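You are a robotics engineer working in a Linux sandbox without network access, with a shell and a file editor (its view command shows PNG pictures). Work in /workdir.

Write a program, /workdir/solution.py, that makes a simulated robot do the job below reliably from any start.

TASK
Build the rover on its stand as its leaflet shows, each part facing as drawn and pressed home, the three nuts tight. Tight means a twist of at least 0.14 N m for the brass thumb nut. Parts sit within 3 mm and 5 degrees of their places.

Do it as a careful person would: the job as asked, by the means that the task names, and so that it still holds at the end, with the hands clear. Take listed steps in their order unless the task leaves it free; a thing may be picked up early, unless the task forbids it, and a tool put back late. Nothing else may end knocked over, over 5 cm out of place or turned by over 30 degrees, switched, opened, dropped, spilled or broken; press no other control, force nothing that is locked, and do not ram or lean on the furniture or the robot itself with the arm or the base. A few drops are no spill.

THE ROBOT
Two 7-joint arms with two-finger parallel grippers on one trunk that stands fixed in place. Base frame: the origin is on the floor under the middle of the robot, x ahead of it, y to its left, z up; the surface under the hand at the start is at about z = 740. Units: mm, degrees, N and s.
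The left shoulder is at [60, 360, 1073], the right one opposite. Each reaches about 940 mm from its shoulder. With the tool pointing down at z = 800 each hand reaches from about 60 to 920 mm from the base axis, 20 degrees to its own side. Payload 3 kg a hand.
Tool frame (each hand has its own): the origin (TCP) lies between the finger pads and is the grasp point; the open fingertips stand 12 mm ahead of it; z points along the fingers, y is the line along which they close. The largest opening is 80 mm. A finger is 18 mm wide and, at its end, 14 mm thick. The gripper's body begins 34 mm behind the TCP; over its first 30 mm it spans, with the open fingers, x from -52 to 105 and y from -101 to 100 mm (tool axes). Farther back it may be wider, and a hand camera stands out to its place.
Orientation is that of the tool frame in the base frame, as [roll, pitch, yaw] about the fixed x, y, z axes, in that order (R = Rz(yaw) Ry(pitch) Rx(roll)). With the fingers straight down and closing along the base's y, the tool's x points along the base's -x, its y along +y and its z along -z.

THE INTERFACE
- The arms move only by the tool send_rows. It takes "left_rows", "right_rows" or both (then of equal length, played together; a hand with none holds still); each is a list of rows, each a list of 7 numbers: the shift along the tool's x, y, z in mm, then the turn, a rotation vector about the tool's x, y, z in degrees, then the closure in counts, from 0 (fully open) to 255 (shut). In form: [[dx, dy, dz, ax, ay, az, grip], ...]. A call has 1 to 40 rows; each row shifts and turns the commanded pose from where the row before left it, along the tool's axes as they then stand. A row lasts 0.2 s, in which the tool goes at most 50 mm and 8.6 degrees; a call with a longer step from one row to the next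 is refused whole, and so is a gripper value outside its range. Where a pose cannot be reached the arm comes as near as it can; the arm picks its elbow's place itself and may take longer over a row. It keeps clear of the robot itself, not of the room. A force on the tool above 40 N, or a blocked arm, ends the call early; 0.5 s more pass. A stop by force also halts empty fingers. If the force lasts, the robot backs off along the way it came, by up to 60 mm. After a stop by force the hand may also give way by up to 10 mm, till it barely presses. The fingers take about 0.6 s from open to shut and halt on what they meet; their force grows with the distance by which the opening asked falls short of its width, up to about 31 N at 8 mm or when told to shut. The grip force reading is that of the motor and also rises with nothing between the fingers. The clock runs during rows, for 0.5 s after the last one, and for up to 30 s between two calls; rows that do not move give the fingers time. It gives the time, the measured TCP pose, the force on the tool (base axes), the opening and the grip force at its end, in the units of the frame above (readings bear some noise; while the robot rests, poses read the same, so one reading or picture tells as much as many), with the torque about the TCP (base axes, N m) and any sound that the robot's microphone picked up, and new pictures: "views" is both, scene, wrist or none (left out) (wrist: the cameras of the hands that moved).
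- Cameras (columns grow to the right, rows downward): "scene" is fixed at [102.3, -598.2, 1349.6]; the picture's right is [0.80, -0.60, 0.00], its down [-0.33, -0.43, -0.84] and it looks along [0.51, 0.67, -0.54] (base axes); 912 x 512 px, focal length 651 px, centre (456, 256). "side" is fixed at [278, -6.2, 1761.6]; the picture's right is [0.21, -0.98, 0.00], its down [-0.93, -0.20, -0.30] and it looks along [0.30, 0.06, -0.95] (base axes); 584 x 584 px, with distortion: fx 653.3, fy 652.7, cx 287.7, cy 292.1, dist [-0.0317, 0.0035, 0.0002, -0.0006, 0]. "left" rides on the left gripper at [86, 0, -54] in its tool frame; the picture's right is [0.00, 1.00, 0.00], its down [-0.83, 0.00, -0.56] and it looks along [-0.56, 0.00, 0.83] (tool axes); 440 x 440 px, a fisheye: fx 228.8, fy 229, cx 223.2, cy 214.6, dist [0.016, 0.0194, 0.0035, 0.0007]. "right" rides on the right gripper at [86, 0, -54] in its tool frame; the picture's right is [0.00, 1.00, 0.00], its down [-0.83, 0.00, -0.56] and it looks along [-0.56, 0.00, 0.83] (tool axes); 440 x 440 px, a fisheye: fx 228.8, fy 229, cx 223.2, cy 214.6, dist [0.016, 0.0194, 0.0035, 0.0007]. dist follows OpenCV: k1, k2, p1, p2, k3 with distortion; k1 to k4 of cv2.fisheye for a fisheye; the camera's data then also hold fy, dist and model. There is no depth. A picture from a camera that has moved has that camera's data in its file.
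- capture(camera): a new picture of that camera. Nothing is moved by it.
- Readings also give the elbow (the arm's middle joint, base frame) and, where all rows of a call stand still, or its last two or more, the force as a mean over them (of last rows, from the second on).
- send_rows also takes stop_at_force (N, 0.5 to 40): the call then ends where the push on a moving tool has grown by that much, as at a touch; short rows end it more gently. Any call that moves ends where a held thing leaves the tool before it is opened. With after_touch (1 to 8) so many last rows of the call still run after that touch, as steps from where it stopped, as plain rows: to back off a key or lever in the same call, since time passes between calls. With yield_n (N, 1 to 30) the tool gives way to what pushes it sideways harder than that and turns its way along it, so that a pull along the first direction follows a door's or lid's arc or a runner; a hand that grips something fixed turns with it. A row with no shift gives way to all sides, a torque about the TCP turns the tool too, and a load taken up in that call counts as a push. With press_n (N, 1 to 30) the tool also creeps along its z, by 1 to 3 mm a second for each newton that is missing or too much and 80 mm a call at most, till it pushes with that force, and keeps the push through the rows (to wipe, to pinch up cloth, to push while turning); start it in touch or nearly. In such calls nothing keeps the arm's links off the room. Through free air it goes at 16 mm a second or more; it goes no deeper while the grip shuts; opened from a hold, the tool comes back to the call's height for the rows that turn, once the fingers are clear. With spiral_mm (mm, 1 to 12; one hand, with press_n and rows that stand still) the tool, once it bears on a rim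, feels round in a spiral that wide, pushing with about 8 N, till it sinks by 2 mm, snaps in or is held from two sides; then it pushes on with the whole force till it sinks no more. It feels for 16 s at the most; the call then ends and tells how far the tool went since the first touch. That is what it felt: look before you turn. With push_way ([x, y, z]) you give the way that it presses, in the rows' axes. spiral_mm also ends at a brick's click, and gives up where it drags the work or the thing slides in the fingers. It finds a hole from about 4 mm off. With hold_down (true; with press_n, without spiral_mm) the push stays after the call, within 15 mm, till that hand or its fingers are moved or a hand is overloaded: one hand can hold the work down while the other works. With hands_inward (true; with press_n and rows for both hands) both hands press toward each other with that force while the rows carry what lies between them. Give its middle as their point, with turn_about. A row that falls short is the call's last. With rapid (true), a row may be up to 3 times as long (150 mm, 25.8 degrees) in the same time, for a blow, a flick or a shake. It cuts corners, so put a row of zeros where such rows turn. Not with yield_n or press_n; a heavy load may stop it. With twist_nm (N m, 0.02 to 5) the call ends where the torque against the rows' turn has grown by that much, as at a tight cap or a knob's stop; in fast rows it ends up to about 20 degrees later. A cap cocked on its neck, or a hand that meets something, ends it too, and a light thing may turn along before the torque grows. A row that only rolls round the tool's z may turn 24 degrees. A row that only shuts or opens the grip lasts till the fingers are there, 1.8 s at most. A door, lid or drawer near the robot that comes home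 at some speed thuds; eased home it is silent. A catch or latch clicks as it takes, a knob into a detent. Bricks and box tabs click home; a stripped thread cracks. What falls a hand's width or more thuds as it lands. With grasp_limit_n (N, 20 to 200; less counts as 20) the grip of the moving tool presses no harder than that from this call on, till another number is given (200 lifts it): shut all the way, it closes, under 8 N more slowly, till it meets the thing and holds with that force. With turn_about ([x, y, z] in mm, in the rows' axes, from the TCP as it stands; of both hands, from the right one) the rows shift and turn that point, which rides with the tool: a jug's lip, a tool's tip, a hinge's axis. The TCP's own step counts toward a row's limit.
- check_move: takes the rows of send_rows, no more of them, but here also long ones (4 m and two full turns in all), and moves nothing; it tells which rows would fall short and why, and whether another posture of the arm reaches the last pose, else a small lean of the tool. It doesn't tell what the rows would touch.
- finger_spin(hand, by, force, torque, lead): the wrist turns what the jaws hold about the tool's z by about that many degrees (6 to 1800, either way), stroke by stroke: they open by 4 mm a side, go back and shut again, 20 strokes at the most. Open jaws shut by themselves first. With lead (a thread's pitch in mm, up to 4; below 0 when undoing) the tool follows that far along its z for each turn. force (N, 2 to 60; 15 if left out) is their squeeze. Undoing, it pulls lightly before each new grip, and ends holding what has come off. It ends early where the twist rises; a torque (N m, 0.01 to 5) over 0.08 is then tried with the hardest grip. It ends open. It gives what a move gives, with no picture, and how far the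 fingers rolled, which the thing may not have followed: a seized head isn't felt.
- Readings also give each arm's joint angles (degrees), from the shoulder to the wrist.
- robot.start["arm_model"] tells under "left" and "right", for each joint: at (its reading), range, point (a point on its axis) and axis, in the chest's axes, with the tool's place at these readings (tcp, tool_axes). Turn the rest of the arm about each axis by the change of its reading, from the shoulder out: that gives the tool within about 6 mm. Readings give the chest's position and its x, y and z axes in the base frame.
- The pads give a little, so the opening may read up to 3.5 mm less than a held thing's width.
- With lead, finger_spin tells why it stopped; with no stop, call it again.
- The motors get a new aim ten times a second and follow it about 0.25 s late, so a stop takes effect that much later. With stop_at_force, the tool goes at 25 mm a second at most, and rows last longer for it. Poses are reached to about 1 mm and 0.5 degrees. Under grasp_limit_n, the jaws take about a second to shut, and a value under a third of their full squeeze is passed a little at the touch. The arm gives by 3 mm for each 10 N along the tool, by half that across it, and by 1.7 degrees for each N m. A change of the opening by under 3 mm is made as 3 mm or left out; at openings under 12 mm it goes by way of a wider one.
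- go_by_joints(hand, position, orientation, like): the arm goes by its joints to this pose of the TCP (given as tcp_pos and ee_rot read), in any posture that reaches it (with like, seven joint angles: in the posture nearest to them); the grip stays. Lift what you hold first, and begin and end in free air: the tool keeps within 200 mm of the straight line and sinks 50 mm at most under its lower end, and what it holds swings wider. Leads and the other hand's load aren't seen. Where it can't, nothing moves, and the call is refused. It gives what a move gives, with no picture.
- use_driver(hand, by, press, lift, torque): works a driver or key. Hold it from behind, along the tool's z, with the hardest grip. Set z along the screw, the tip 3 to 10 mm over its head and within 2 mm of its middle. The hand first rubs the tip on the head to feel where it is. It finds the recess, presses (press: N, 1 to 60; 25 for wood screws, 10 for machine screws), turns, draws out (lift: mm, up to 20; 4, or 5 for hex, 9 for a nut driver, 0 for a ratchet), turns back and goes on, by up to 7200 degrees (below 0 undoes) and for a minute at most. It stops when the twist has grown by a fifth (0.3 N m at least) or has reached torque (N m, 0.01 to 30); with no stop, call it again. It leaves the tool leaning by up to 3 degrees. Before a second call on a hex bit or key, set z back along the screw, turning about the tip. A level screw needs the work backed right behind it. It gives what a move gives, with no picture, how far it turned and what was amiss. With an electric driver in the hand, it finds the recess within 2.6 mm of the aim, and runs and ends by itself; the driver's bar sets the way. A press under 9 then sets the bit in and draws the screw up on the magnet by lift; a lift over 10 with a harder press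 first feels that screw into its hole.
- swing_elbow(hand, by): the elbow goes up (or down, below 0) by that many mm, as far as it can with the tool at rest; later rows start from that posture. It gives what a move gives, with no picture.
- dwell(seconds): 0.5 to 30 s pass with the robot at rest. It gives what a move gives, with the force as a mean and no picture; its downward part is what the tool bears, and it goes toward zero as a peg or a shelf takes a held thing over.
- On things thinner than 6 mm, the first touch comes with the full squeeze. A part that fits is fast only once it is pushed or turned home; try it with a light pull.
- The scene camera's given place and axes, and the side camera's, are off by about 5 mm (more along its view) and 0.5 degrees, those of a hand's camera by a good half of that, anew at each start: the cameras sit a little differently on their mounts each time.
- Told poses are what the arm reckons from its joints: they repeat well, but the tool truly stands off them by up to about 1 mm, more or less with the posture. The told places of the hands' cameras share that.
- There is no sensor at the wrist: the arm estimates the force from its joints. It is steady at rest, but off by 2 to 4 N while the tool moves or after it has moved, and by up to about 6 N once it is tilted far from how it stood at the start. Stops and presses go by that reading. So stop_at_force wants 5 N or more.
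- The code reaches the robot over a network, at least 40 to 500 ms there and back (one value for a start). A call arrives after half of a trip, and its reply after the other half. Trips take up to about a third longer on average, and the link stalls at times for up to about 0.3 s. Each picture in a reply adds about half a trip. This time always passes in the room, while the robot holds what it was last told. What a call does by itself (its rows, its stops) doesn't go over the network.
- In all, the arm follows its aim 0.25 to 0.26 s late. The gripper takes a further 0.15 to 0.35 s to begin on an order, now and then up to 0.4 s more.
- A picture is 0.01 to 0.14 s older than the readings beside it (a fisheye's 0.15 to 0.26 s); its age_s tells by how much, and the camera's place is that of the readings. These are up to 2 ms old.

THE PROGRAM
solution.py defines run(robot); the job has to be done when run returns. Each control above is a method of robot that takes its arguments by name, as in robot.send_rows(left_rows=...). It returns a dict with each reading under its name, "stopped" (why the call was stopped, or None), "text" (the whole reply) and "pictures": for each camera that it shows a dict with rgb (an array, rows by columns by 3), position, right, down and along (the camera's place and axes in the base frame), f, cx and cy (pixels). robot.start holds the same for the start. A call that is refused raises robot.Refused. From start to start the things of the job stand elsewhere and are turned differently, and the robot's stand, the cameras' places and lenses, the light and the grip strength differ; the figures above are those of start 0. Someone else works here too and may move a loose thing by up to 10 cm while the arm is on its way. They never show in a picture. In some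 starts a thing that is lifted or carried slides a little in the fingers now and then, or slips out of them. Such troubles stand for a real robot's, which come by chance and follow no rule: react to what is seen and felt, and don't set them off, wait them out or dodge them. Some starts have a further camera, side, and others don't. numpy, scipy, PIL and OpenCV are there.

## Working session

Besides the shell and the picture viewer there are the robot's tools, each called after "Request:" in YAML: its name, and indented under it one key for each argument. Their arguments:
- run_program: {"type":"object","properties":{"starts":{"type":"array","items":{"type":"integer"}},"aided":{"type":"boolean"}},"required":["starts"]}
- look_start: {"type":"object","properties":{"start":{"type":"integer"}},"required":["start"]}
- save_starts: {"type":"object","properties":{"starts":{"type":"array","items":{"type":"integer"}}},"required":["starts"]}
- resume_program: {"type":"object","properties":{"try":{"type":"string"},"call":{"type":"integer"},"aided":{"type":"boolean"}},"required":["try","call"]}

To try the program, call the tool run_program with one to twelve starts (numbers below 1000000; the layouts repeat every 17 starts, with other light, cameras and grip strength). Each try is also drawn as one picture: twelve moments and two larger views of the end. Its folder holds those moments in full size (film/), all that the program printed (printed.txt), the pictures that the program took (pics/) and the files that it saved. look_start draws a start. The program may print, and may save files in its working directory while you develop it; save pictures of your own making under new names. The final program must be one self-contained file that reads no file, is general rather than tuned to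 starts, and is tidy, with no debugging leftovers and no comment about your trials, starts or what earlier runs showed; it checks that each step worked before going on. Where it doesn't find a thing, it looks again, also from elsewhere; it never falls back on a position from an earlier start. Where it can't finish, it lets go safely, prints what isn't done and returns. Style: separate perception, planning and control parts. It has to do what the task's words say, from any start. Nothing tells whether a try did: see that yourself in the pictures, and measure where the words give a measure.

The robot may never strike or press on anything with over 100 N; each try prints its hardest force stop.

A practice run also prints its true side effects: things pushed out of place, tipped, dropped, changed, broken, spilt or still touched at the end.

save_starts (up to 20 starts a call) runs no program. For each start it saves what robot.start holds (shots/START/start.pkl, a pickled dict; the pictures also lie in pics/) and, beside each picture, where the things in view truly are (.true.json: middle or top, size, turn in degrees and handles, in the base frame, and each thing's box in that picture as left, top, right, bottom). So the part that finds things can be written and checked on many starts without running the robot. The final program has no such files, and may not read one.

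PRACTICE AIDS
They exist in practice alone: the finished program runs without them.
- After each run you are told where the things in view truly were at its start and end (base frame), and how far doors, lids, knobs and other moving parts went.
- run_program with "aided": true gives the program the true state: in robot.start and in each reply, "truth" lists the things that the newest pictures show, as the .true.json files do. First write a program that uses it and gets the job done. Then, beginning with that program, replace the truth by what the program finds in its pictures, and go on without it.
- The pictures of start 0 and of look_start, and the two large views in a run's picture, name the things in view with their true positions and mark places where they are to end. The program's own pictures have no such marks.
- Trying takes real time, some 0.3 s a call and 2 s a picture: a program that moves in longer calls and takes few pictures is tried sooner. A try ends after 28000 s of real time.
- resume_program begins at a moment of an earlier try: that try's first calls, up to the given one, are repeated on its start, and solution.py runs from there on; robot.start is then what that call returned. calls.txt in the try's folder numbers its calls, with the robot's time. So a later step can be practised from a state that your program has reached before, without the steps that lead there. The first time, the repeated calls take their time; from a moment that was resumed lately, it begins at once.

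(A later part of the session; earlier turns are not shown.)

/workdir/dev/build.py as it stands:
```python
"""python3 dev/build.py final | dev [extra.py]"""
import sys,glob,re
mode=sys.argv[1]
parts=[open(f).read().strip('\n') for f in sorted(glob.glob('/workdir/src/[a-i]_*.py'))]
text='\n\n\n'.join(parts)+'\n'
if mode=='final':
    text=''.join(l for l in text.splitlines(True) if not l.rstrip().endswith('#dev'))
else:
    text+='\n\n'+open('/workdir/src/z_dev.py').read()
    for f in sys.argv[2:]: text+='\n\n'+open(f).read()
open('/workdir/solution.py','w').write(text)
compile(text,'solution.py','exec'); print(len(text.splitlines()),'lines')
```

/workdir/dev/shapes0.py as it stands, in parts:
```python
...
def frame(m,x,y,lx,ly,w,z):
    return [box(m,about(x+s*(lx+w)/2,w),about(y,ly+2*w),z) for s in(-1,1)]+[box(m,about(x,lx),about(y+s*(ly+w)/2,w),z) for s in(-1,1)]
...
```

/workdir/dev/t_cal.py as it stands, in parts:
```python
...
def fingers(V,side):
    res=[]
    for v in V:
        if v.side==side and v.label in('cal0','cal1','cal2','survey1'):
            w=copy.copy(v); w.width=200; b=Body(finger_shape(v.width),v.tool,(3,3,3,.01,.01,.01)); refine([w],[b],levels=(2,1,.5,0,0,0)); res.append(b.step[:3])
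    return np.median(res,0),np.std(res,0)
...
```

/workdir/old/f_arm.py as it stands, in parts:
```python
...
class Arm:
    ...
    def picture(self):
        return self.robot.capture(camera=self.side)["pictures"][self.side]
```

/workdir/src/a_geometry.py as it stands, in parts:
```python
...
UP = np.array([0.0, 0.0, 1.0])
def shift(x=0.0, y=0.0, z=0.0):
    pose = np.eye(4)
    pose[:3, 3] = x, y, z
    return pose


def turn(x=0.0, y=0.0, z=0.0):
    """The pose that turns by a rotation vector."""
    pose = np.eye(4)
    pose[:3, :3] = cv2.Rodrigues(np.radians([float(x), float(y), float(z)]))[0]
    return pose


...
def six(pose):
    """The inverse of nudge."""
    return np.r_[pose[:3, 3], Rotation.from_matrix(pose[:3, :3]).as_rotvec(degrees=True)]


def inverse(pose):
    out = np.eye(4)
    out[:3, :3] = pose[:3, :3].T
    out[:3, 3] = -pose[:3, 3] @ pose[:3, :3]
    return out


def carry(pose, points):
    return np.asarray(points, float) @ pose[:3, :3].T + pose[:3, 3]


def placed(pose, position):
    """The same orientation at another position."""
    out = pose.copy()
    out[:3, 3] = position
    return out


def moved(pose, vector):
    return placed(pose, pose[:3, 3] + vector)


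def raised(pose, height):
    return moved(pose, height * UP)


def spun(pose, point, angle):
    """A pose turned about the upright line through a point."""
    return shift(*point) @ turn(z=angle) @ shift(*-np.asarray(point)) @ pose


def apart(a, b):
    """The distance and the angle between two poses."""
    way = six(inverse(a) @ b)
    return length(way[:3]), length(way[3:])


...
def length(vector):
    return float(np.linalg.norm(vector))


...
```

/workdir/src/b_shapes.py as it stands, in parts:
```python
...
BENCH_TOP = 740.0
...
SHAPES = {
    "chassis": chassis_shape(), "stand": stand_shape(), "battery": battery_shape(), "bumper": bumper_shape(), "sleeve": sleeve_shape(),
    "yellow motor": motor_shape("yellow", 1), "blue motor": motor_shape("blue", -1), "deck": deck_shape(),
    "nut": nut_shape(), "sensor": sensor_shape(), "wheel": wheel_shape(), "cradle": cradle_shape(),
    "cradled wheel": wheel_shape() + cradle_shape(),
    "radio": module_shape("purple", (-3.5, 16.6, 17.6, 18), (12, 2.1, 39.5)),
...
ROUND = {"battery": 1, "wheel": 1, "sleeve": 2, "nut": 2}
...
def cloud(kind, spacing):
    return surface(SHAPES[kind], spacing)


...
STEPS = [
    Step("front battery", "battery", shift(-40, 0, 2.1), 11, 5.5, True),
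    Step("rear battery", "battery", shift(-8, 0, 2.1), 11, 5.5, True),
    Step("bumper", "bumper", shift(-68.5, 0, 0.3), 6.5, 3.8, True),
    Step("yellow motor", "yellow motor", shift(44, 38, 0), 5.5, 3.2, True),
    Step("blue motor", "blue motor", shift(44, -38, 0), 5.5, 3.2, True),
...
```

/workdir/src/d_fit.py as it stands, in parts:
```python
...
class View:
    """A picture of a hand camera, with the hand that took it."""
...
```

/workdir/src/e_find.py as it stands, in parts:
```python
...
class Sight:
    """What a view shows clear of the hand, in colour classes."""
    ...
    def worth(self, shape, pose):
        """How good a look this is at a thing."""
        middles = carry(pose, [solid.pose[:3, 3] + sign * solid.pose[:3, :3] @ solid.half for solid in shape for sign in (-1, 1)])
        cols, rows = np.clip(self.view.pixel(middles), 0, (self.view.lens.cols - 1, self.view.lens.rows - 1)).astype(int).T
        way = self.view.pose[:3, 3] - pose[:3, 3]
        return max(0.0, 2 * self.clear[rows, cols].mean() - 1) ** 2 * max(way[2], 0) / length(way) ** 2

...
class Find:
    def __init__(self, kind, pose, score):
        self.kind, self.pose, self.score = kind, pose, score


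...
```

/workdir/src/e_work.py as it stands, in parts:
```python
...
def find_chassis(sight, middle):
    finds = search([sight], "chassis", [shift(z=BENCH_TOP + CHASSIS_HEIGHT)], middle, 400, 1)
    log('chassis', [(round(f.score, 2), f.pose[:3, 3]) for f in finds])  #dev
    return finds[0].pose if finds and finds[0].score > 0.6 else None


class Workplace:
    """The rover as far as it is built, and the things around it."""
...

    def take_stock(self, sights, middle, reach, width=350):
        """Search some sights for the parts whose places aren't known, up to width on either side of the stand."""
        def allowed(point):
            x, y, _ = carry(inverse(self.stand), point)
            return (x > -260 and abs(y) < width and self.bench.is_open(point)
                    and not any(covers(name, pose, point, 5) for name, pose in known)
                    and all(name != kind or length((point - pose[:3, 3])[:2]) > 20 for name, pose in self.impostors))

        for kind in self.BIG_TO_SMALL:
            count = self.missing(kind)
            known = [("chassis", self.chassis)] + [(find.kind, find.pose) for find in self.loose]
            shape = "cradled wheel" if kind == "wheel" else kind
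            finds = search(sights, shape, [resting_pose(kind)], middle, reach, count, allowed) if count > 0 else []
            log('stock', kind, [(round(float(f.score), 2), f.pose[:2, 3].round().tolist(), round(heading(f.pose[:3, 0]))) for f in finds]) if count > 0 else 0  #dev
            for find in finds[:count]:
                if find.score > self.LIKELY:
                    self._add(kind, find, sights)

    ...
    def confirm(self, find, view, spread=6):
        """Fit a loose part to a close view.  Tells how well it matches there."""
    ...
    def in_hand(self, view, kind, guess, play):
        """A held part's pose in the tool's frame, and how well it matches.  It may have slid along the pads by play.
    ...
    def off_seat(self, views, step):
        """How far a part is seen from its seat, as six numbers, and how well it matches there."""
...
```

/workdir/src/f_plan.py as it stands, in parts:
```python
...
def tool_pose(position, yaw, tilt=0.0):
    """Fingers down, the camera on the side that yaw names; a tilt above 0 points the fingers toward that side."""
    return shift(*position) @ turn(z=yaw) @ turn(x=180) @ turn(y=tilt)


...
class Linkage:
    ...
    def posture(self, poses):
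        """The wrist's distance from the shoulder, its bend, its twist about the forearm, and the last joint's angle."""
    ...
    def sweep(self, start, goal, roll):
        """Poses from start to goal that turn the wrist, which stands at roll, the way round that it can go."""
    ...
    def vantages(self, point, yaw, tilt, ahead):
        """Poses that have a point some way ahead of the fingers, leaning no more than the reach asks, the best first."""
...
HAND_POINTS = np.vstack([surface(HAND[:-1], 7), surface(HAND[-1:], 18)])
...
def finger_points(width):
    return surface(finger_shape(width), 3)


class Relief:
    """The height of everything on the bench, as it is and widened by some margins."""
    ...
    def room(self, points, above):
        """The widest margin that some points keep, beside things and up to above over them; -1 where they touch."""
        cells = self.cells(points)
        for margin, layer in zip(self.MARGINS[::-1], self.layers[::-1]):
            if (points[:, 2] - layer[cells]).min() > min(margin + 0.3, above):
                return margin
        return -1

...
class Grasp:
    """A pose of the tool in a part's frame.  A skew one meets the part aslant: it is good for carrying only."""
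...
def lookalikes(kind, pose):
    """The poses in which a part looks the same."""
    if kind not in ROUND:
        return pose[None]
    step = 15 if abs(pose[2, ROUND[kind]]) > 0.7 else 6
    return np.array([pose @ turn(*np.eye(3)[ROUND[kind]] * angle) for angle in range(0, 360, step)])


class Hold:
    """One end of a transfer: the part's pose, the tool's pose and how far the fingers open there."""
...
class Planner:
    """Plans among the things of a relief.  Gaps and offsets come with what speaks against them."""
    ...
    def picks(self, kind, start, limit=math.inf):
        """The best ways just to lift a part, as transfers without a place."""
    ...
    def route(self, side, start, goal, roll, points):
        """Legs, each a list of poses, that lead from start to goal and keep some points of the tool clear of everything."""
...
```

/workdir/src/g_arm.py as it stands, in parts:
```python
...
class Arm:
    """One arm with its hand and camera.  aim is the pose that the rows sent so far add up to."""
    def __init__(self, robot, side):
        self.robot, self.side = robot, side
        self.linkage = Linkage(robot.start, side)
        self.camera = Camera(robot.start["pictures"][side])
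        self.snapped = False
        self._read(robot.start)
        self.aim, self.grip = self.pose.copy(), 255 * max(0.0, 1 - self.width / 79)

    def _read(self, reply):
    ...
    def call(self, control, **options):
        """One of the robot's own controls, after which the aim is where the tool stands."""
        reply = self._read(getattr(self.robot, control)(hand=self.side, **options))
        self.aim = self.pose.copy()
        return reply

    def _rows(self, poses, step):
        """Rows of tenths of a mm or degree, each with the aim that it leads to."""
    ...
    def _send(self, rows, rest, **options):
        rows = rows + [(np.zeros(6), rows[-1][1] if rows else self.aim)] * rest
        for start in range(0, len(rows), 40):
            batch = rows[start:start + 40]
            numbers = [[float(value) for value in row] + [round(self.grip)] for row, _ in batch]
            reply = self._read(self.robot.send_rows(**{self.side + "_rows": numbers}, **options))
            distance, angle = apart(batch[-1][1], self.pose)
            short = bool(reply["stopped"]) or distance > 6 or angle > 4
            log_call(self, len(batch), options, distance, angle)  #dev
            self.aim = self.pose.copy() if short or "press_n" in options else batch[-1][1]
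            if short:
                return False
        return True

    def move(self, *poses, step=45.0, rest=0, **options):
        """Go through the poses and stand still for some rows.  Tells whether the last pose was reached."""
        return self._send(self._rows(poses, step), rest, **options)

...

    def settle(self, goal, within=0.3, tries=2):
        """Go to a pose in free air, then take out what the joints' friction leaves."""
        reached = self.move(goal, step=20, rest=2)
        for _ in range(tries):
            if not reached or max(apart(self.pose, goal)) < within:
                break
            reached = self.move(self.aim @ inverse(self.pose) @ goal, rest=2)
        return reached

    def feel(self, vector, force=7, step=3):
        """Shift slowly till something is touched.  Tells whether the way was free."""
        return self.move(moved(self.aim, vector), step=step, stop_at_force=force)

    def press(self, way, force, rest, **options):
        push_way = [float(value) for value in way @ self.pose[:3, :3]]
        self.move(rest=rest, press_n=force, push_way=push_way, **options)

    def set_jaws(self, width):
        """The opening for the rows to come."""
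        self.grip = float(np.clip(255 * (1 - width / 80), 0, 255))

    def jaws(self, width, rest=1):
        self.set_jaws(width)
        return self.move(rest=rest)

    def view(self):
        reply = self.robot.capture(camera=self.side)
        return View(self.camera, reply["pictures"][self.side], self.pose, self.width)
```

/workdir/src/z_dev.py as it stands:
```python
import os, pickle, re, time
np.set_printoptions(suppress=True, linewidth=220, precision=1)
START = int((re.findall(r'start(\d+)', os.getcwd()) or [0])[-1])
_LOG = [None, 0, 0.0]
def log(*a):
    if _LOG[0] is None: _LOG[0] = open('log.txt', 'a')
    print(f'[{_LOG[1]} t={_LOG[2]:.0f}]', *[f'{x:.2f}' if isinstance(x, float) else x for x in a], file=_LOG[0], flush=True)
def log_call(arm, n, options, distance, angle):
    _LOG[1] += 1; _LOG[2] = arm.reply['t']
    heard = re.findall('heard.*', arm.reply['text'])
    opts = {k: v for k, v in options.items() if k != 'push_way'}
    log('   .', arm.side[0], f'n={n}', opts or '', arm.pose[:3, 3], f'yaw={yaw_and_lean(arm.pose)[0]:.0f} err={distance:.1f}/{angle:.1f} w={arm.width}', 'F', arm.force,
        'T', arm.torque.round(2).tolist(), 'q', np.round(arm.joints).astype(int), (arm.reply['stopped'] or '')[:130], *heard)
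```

```bash
cd /workdir; python3 - <<'E'
p='src/e_work.py'; s=open(p).read()
s=s.replace('''            for find in finds[:count]:
                if find.score > self.LIKELY:
''','''            for find in finds:
                if find.score > max(self.LIKELY, finds[:count][-1].score - 0.05):
''')
open(p,'w').write(s)

p='src/g_arm.py'; s=open(p).read()
s=s.replace('''        self.snapped = False
        self._read''','''        self.snapped, self.parked, self.load = False, False, None
        self._read''')
old=s[s.index('    def settle('):s.index('    def feel(')]
new='''    def settle(self, goal, within=0.35):
        """Go to a pose in free air, then take out what the joints' friction leaves."""
        reached = self.move(goal, step=12, rest=1)
        for _ in range(2):
            if reached and max(apart(self.pose, goal)) > within:
                self.aim = self.pose.copy()
                reached = self.move(goal, rest=1)
        return reached

'''
s=s.replace(old,new)
s=s.replace('''        reply = self._read(getattr(self.robot, control)(hand=self.side, **options))
        self.aim = self.pose.copy()
        return reply
''','''        reply = self._read(getattr(self.robot, control)(hand=self.side, **options))
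        log_call(self, 0, {control: options}, 0, 0)  #dev
        self.aim = self.pose.copy()
        return reply
''')
s=s.replace('''        return View(self.camera, reply["pictures"][self.side], self.pose, self.width)''','''        count_picture()  #dev
        return View(self.camera, reply["pictures"][self.side], self.pose, self.width)''')
open(p,'w').write(s)
E
cat >> src/z_dev.py <<'E'
_PIC = [0]
def count_picture():
    _PIC[0] += 1; _LOG[1] += 1
def keep(label, view, scene):
    side = 'left' if view.camera is _CAMS.get('left') else 'right'
    rec = dict(label=label, pic=_PIC[0], call=_LOG[1], side=side, tool=view.tool, width=view.width, mount=view.camera.mount, bench=view.camera.bench,
               scene=[([(s.material, s.pose, s.half, s.round) for s in shape], pose) for shape, pose in scene])
    pickle.dump(rec, open('views.pkl', 'ab')); log('    pic', _PIC[0], label)
_CAMS = {}
E
cat > src/h_job.py <<'E'
# ----------------------------------------------------------------------------
# Control: the job
# ----------------------------------------------------------------------------


class Setback(Exception):
    """Something didn't go as planned; the step can be tried again."""


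class Load:
    """A part in a hand: its pose in the tool's frame, and how it looked and measured when it was taken."""

    def __init__(self, kind, grasp, origin, pose, seen, score, width):
        self.kind, self.grasp, self.origin, self.pose = kind, grasp, origin, pose
        self.seen, self.score, self.width = seen, score, width


class Builder:
    ATTEMPTS = 9
    THREAD_PITCH = 1.25

    def __init__(self, robot):
        self.robot = robot
        self.arms = {side: Arm(robot, side) for side in ("left", "right")}
        _CAMS.update({side: arm.camera for side, arm in self.arms.items()})  #dev
        self.work, self.relief, self.shunned, self.last_seen = None, None, [], {}

    # Moving about

    def planner(self, without=None, fitted=None):
        relief = Relief(self.work.bench, self.work.scene(without, fitted))
        return Planner({side: arm.linkage for side, arm in self.arms.items()}, relief, self.shunned)

    def use(self, side):
        """One arm, with the other out of its way."""
        for arm in self.arms.values():
            if not arm.parked and (arm.side != side or arm.askew()):
                self.park(arm)
        self.arms[side].parked = False
        return self.arms[side]

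    def park(self, arm):
        sense = arm.linkage.sense
        home = tool_pose((370, -sense * 500, 1010), 180 - sense * 15)
        self.travel(arm, home)
        arm.straighten()
        arm.parked = True

    def travel(self, arm, goal):
        roll = arm.joints[6]
        if self.work is None:
            legs = [arm.linkage.sweep(arm.aim, goal, roll)]
        else:
            points = [HAND_POINTS, finger_points(round(max(arm.width, arm.opening)))]
            points += [carry(arm.load.pose, cloud(arm.load.kind, 4))] if arm.load else []
            legs = self.planner().route(arm.side, arm.aim, goal, roll, np.vstack(points))
        for leg in legs:
            reached = arm.move(*leg, step=45 if len(leg) > 1 else 30)
            self.check_load(arm)
            if not reached:
                raise Setback("the arm fell short")

    def look(self, side, point, yaw=180, tilt=15, ahead=190):
        """A view of a point, or None where the arm can't get one."""
        relief = self.work and self.planner().relief
        for pose in self.arms[side].linkage.vantages(np.asarray(point, float), yaw, tilt, ahead):
            if not relief or relief.room(carry(pose, HAND_POINTS) - 15 * UP, 10) == 10:
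                arm = self.use(side)
                self.travel(arm, pose)
                return arm.view()
        return None

    def nearer_side(self, point):
        return min(self.arms, key=lambda side: length(point - self.arms[side].linkage.shoulder) + 40 * self.arms[side].parked)

    # Finding things

    def sweep_bench(self, side, middle):
        """Views of one arm's side of the bench."""
        sense = -self.arms[side].linkage.sense
        spots = (-30, 100, 290), (60, 190, 190), (-140, 170, 190)
        views = [self.look(side, (middle[0] + x, middle[1] + sense * y, BENCH_TOP), ahead=ahead) for x, y, ahead in spots]
        return [view for view in views if view]

    def survey(self):
        for side, (x, y) in itertools.product(self.arms, ((650, 100), (650, 0), (560, 260))):
            spot = x, -self.arms[side].linkage.sense * y, BENCH_TOP
            guess = find_chassis(Sight(self.look(side, spot, ahead=290)), spot)
            if guess is not None:
                break
        else:
            raise Setback("the chassis isn't found")
        views, close = [], []
        for side in sorted(self.arms, key=lambda side: self.arms[side].parked):
            sense = self.arms[side].linkage.sense
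            wide = self.sweep_bench(side, guess[:3, 3])
            around = [self.look(side, guess[:3, 3], yaw, tilt, 115) for yaw, tilt in ((180 + sense * 90, 0), (180, 0), (180 - sense * 90, 20))]
            close += wide[:1] + [view for view in around if view]
            views += wide + [view for view in around if view]
        sights = [Sight(view) for view in views]
        self.work = Workplace(sights, close, guess)
        log('chassis', six(self.work.chassis), 'stand', six(self.work.stand), [arm.camera.mount for arm in self.arms.values()])  #dev
        self.work.take_stock(sights, self.work.stand[:3, 3], 380)

    def look_for(self, kind):
        """Search where a part was last seen, then all over the bench."""
        work, spot = self.work, self.last_seen.pop(kind, None)
        missing = work.missing(kind)
        if spot is not None:
            spot, side, sights = np.r_[spot[:2], BENCH_TOP], self.nearer_side(spot), []
            for yaw, ahead in (180, 190), (110, 150), (250, 150):
                view = self.look(side, spot, yaw, 10, ahead)
                sights += [Sight(view)] if view else []
                if len(sights) > 1:
                    work.take_stock(sights, spot, 190, 440, [kind])
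                if work.missing(kind) < missing:
                    return
        middle, sights = work.stand[:3, 3], []
        for side in sorted(self.arms, key=lambda side: self.arms[side].parked):
            sense = -self.arms[side].linkage.sense
            views = self.sweep_bench(side, middle + np.r_[np.random.default_rng(len(work.impostors)).uniform(-30, 30, 2), 0])
            views += [self.look(side, (middle[0] + x, middle[1] + sense * y, BENCH_TOP), yaw, 10, 150)
                      for x, y, yaw in ((-140, 20, 180), (20, 100, 180 - sense * 70), (-30, 300, 180))]
            sights += [Sight(view) for view in views if view]
        work.take_stock(sights, middle, 450, 440)

    def lose(self, find, impostor=False):
        self.work.loose.remove(find)
        self.last_seen[find.kind] = find.pose[:3, 3]
        if impostor:
            self.work.impostors.append((find.kind, find.pose))

    # Taking, carrying and setting down

    def ways(self, step):
        """The further poses that the tool takes at a seat, as changes in the base frame."""
        if step.kind == "nut":
            return [spun(np.eye(4), self.work.seat(step)[:3, 3], angle) for angle in (-30, -60)]
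        return [shift(*-self.work.chassis[:3, :3] @ step.way * (step.entry + 8))] if step.kind == "wheel" else []

    def choose(self, step):
        """A loose part for a step, its transfer, and whether that leads straight to the seat."""
        options, seat, ways = [], self.work.seat(step), self.ways(step)
        finds = [find for find in self.work.loose if find.kind == step.kind]
        for find in sorted(finds, key=lambda find: -find.score):
            doubt, planner = 10 * max(0.0, 0.78 - find.score), self.planner(find)
            limit = min([cost for cost, *_ in options], default=math.inf) - doubt
            transfer = planner.transfer(step.kind, find.pose, seat, ways, limit)
            options.append((transfer.cost + doubt, find, transfer, True, planner))
        cost, find, transfer, direct, planner = min(options, key=first)
        if transfer.cost > 3 and step.kind != "wheel" and not find.relayed:
            relay = planner.relay(step.kind, find.pose, seat, ways, transfer.cost - 2)
            transfer, direct = (relay, False) if relay.cost < math.inf else (transfer, True)
        if transfer.cost == math.inf:
            self.lose(find, find.score < 0.75)
            raise Setback("no way to take the part")
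        return find, transfer, direct

    def take(self, find, transfer):
        """Look at a loose part, close the fingers on it, and check the hold."""
        arm, grasp, pick = self.use(transfer.side), transfer.grasp, transfer.pick
        log('take', find.kind, find.pose[:3, 3], transfer.side, f'cost {transfer.cost:.1f} tilt {grasp.tilt} skew {grasp.skew} width {grasp.width:.1f} pick {pick.cost:.1f} open {pick.opening:.0f} place {transfer.place.cost:.1f}', np.round(arm.linkage.posture(pick.tool)), np.round(arm.linkage.posture(transfer.place.tool)))  #dev
        planned = find.pose
        arm.opening = pick.opening
        self.travel(arm, raised(pick.tool, Planner.LOOK_HEIGHT))
        if not self.work.confirm(find, arm.view()):
            self.lose(find, find.score < 0.75)
            raise Setback("the part isn't where it was")
        change = find.pose @ inverse(planned)
        tool, (distance, angle) = change @ pick.tool, apart(planned, find.pose)
        if distance > 5 or angle > 6:
            raise Setback("the part has moved")
        arm.move(raised(tool, 45), tool, step=5, stop_at_force=7)
        if apart(arm.pose, tool)[0] > 2.5:
            self.shunned.append(tool)
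            self.rise(arm)
            self.check_neighbours(arm, find)
            raise Setback("something is in the way of the hand")
        before = find.pose
        if not self.work.confirm(find, arm.view(), 2) or apart(before, find.pose)[0] > 5:
            self.rise(arm)
            raise Setback("the part isn't between the fingers")
        part = find.pose @ inverse(planned) @ pick.part
        arm.jaws(0, 2)
        if arm.width < 3 or not (grasp.skew or -2.8 < arm.width - grasp.width < 1.2):
            empty = arm.width < 3
            self.shunned.append(tool)
            arm.jaws(pick.opening)
            self.rise(arm)
            self.lose(find, empty)
            raise Setback("the fingers didn't close on the part")
        x, _, z = (inverse(arm.pose) @ part @ grasp.pose)[:3, 3]
        pose = shift(x, 0, z) @ inverse(grasp.pose)
        self.work.loose.remove(find)
        seen, score = (pose, 0) if grasp.skew else self.work.in_hand(arm.view(), find.kind, pose, 1.5)
        arm.load = Load(find.kind, grasp, find.pose, pose, seen, score, arm.width)
        self.rise(arm, 35)

    def rise(self, arm, height=Planner.LOOK_HEIGHT):
        arm.move(raised(arm.aim, 12), raised(arm.aim, height), step=12)
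        self.check_load(arm)

    def check_neighbours(self, arm, find):
        view = arm.view()
        for other in self.work.loose[:]:
            near = other is not find and length(other.pose[:3, 3] - find.pose[:3, 3]) < 200
            if near and Sight(view).worth(SHAPES[other.kind], other.pose) > 0 and not self.work.confirm(other, view):
                self.lose(other)
                self.look_for(other.kind)

    def check_load(self, arm):
        if arm.load and arm.width < 2.5:
            self.last_seen[arm.load.kind], arm.load = arm.pose[:3, 3], None
            raise Setback("the part slipped out of the fingers")

    def recheck_load(self, arm):
        """See whether the part has slid in the fingers, and by how much."""
        load = arm.load
        seen, score = self.work.in_hand(arm.view(), load.kind, load.seen, 2.5)
        slide = seen @ inverse(load.seen)
        log('  slide', six(slide), 'score', score, load.score, 'width', arm.width, load.width)  #dev
        if score < load.score - 0.25 or abs(arm.width - load.width) > 2.5:
            raise Setback("the part sits badly in the fingers")
        distance, angle = apart(load.seen, seen)
        if distance > 1.2 or angle > 2.5:
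            load.pose, load.seen = slide @ load.pose, seen

    def set_down(self, arm, hold):
        """Lower the load till it rests, let go, and see where it is."""
        load = arm.load
        self.travel(arm, raised(hold.tool, 30))
        arm.feel(-33 * UP, step=4)
        self.check_load(arm)
        find = Find(load.kind, hold.part if load.kind in ROUND else placed(hold.part, hold.part[:3, 3]), 0.9)
        find.relayed = True
        arm.load = None
        arm.jaws(max(hold.opening, arm.width + 6))
        self.rise(arm)
        view = arm.view()
        self.work.loose.append(find)
        if not self.work.confirm(find, view):
            self.lose(find)
            self.work.take_stock([Sight(view)], find.pose[:3, 3], 60, 440, [find.kind])

    def put_aside(self, arm):
        """Set the load down where there is room, however it sits in the fingers."""
        load, planner = arm.load, self.planner()
        grasp = Grasp(inverse(load.pose), load.width + 1, 0, 0, 0)
        stops = [load.origin] if load.kind == "wheel" else [load.origin] + sum(planner.stops(load.kind), [])
        holds = [planner.hold(arm.side, grasp, lookalikes(load.kind, stop), planner.PICK_GAPS) for stop in stops]
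        hold = min(holds, key=price)
        if hold.cost == math.inf:
            hold = Hold(0, load.origin, load.origin @ load.grasp.pose, load.width + 10)
        self.set_down(arm, hold)

    def clear_the_way(self):
        """Move those parts now that the growing rover would hem in."""
        for index, step in enumerate(STEPS):
            last = all(later.kind != step.kind for later in STEPS[index + 1:])
            for find in [find for find in self.work.loose if find.kind == step.kind != "wheel" and last and index > 4]:
                if length(find.pose[:2, 3] - self.work.stand[:2, 3]) < 200 and find.score > 0.7:
                    later = self.planner(find, STEPS[:index]).picks(find.kind, find.pose, 7)
                    if not later:
                        self.attempt(self.move_away, find, step)

    def move_away(self, find, step):
        relay = self.planner(find).relay(find.kind, find.pose, self.work.seat(step), ())
        log('early relay', find.kind, relay.cost)  #dev
        if relay.cost < math.inf:
            self.take(find, relay)
            self.set_down(self.arms[relay.side], relay.place)

    # Fitting parts

    def depth(self, arm, step):
        """How far the load still is from its seat, along the way that it goes in."""
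        gap = self.work.seat(step)[:3, 3] - (arm.pose @ arm.load.pose)[:3, 3]
        return gap @ self.work.chassis[:3, :3] @ step.way

    def offer(self, arm, step, place):
        """Bring the load before its seat and aim it there by a picture."""
        way, seat = self.work.chassis[:3, :3] @ step.way, inverse(self.work.chassis) @ place.part
        hover = step.entry + 8 if step.kind == "wheel" else step.entry + 14
        goal = self.work.chassis @ seat @ inverse(arm.load.pose)
        if apart(arm.aim, goal)[0] > hover + 6:
            self.travel(arm, moved(goal, -way * hover))
        else:
            arm.move(moved(arm.aim, way * (self.depth(arm, step) - hover)), step=4, stop_at_force=9)
        self.recheck_load(arm)
        goal = self.work.chassis @ seat @ inverse(arm.load.pose)
        if max(apart(goal, place.tool)) > 3:
            grasp, planner = Grasp(inverse(arm.load.pose), arm.load.grasp.width, 0, 0, 0), self.planner()
            hold = planner.hold(arm.side, grasp, lookalikes(step.kind, self.work.seat(step)), planner.RELEASE_GAPS, self.ways(step))
            log('  replanned hold', hold.cost, place.cost)  #dev
            if hold.cost > place.cost + 3:
                raise Setback("the part has slid too far in the fingers")
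            if max(apart(goal, hold.tool)) > 10:
                return self.offer(arm, step, hold)
            place = hold
        arm.move(moved(goal, -way * hover))
        arm.settle(moved(goal, -way * (step.entry + 2.5)))
        return place

    def enter(self, arm, step):
        """Feel the load into its socket or onto its stud.  Tells whether it is in."""
        way = self.work.chassis[:3, :3] @ step.way
        for _ in range(2):
            arm.feel(way * (self.depth(arm, step) + 2))
            log('  felt', step.name, self.depth(arm, step))  #dev
            if self.depth(arm, step) < step.inside - 1 or arm.snapped:
                return True
            arm.press(way, 14 if step.snaps else 8, 3, spiral_mm=3.5)
            self.check_load(arm)
            log('  spiral', step.name, self.depth(arm, step), 'lateral', six(inverse(self.work.seat(step)) @ arm.pose @ arm.load.pose)[:3])  #dev
            if self.depth(arm, step) < step.inside or arm.snapped:
                return True
            if self.depth(arm, step) > step.entry - 3:
                break
        return False

    def insert(self, arm, step, place):
        arm.snapped = False
        for _ in range(3):
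            place = self.offer(arm, step, place)
            if self.enter(arm, step):
                break
        else:
            arm.move(moved(arm.aim, -self.work.chassis[:3, :3] @ step.way * (step.entry + 8)), step=4)
            raise Setback("the part doesn't go in")
        way = self.work.chassis[:3, :3] @ step.way
        for force in (25, 30) if step.snaps else ():
            arm.press(way, force, 10)
            log('  pressed', step.name, self.depth(arm, step), arm.snapped)  #dev
            if arm.snapped:
                break
        if step.kind == "nut":
            self.start_nut(arm, step)
        self.check_load(arm)
        arm.load = None
        arm.jaws(place.opening, 2)
        self.rise(arm)
        return arm.snapped

    def start_nut(self, arm, step):
        """The first turn of a nut that rests on its stud, with a light push."""
        centre = (arm.pose @ arm.load.pose)[:3, 3]
        start = raised(arm.aim, -1.5)
        arm.move(start, *(spun(start, centre, -angle) for angle in np.arange(7.5, 61, 7.5)))

    def turn_nut(self, step, stroke, height, angle):
        """Turn a nut that stands some height over its seat, stroke by stroke.  Tells the twist at each stroke's end."""
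        arm, grasp, twists = self.use(stroke.side), stroke.grasp, []
        centre, fall = self.work.seat(step)[:3, 3], self.THREAD_PITCH * stroke.arc / 360

        def pose(turned, level):
            return shift(*centre + level * UP) @ turn(z=stroke.start - turned) @ grasp.pose

        arm.opening = grasp.width + 6
        self.travel(arm, pose(0, height + 25))
        if not arm.move(pose(0, height), step=4, stop_at_force=8):
            self.rise(arm)
            raise Setback("something is in the way of the hand")
        for count in range(math.ceil(angle / stroke.arc)):
            if count and grasp.tilt:
                arm.move(*(pose(turned, height) for turned in np.linspace(stroke.arc, 0, stroke.arc // 8 + 2)[1:]))
            elif count:
                arm.roll(-stroke.arc)
            arm.settle(pose(0, height), 0.6)
            arm.jaws(0)
            if abs(arm.width - grasp.width + 1) > 2:
                arm.jaws(grasp.width + 6)
                self.rise(arm)
                raise Setback("the fingers didn't close on the nut")
            lower = max(height - fall, 0)
            if grasp.tilt:
                shares = np.linspace(0, 1, stroke.arc // 8 + 2)[1:]
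                arm.move(*(pose(stroke.arc * share, height + (lower - height) * share - 0.3) for share in shares))
            else:
                arm.move(raised(arm.aim, (lower - height) / 2 - 0.3))
                arm.roll(stroke.arc)
            held = arm.torque[2]
            arm.jaws(grasp.width + 6)
            twists.append(held - arm.torque[2])
            height = lower
        log('  twists', np.round(twists, 2).tolist())  #dev
        self.rise(arm)
        return arm, twists

    def tighten(self, step, arm):
        """Run a nut down till it is seen on the deck, and on till the fingers slip round it."""
        stroke, height = self.planner().stroke(self.work.seat(step)[:3, 3]), step.entry - 1
        log('stroke', stroke.cost, stroke.side, stroke.grasp.tilt, stroke.start, stroke.arc)  #dev
        self.work.off_seat([arm.view()], step)
        for _ in range(3):
            arm, twists = self.turn_nut(step, stroke, height, (height + 1.5) * 360 / self.THREAD_PITCH)
            error, score = self.work.off_seat([arm.view()], step)
            height = float(np.clip(error[2], 0, step.entry))
            if height < 1:
                return True
        return False

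    def fit(self, step):
        """One try at a step.  Tells whether the part is in its place."""
        if not any(find.kind == step.kind for find in self.work.loose):
            self.look_for(step.kind)
        if not any(find.kind == step.kind for find in self.work.loose):
            raise Setback("the part isn't found")
        find, transfer, direct = self.choose(step)
        self.take(find, transfer)
        arm = self.arms[transfer.side]
        if not direct:
            self.set_down(arm, transfer.place)
            return False
        snapped = self.insert(arm, step, transfer.place)
        if step.kind == "nut":
            done = self.tighten(step, arm)
        else:
            error, score = self.work.off_seat([arm.view()], step)
            done = True
        self.work.fitted.append(step)
        log('DONE', step.name, done, snapped)  #dev
        return True

    def attempt(self, action, *arguments):
        try:
            return action(*arguments)
        except Setback as setback:
            log('SETBACK', setback); print(f'setback [{_LOG[1]}]', getattr(arguments[-1], 'name', ''), setback)  #dev
            self.trouble = str(setback)
            for arm in self.arms.values():
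                if arm.load:
                    self.attempt(self.put_aside, arm)
            return False

    def build(self):
        self.survey()
        self.clear_the_way()
        for step in STEPS:
            log('=====', step.name)  #dev
            if not any(self.attempt(self.fit, step) for _ in range(self.ATTEMPTS)):
                print("Not done:", step.name)
                break
        for arm in self.arms.values():
            if not arm.parked:
                self.park(arm)


def run(robot):
    Builder(robot).build()
E
python3 - <<'E'
p='/workdir/src/e_work.py'; s=open(p).read()
s=s.replace("def take_stock(self, sights, middle, reach, width=350):","def take_stock(self, sights, middle, reach, width=350, kinds=BIG_TO_SMALL):").replace("for kind in self.BIG_TO_SMALL:","for kind in kinds:")
open(p,'w').write(s)
p='/workdir/src/e_find.py'; s=open(p).read()
s=s.replace("self.kind, self.pose, self.score = kind, pose, score","self.kind, self.pose, self.score, self.relayed = kind, pose, score, False")
open(p,'w').write(s)
p='/workdir/src/g_arm.py'; s=open(p).read()
s=s.replace("self.aim, self.grip = self.pose.copy(), 255 * max(0.0, 1 - self.width / 79)","self.aim, self.opening = self.pose.copy(), 80.0")
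s=s.replace('''            numbers = [[float(value) for value in row] + [round(self.grip)] for row, _ in batch]''','''            grip = int(np.clip(round(255 * (1 - self.opening / 80)), 0, 255))
            numbers = [[float(value) for value in row] + [grip] for row, _ in batch]''')
old=s[s.index('    def set_jaws('):s.index('    def view(')]
new='''    def jaws(self, opening, rest=1):
        self.opening = opening
        return self.move(rest=rest)

    def askew(self):
        """Whether the elbow or the wrist has wandered far from its plain posture."""
        return abs(self.joints[2]) > 45 or abs(self.joints[4]) > 115

    def straighten(self):
        if abs(self.joints[2]) > 25 or abs(self.joints[4]) > 60:
            place = [self.reply[self.side + name] for name in ("_tcp_pos", "_ee_rot")]
            try:
                self.call("go_by_joints", position=place[0], orientation=place[1], like=[0, -30, 0, 150, 0, 60, 0])
            except self.robot.Refused:
                pass

'''
s=s.replace(old,new)
s=s.replace('''    def view(self):
''','''    def view(self):
        self.move(rest=1)
''')
open(p,'w').write(s)
E
cat src/g_arm.py | sed -n 1,30p; python3 dev/build.py dev
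```

```text
# ----------------------------------------------------------------------------
# Control: one arm
# ----------------------------------------------------------------------------


class Arm:
    """One arm with its hand and camera.  aim is the pose that the rows sent so far add up to."""

    def __init__(self, robot, side):
        self.robot, self.side = robot, side
        self.linkage = Linkage(robot.start, side)
        self.camera = Camera(robot.start["pictures"][side])
        self.snapped, self.parked, self.load = False, False, None
        self._read(robot.start)
        self.aim, self.opening = self.pose.copy(), 80.0

    def _read(self, reply):
        self.reply = reply
        self.pose = shift(*reply[self.side + "_tcp_pos"])
        self.pose[:3, :3] = Rotation.from_euler("xyz", reply[self.side + "_ee_rot"], degrees=True).as_matrix()
        self.width = reply[self.side + "_gripper_width"]
        self.force = np.array(reply[self.side + "_ft_force"], float)
        self.torque = np.array(reply[self.side + "_torque"], float)
        self.joints = reply[self.side + "_joint angles"]
        self.snapped |= "snap" in reply["text"].partition("heard")[2]
        return reply

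    def call(self, control, **options):
        """One of the robot's own controls, after which the aim is where the tool stands."""
        reply = self._read(getattr(self.robot, control)(hand=self.side, **options))
1927 lines
```

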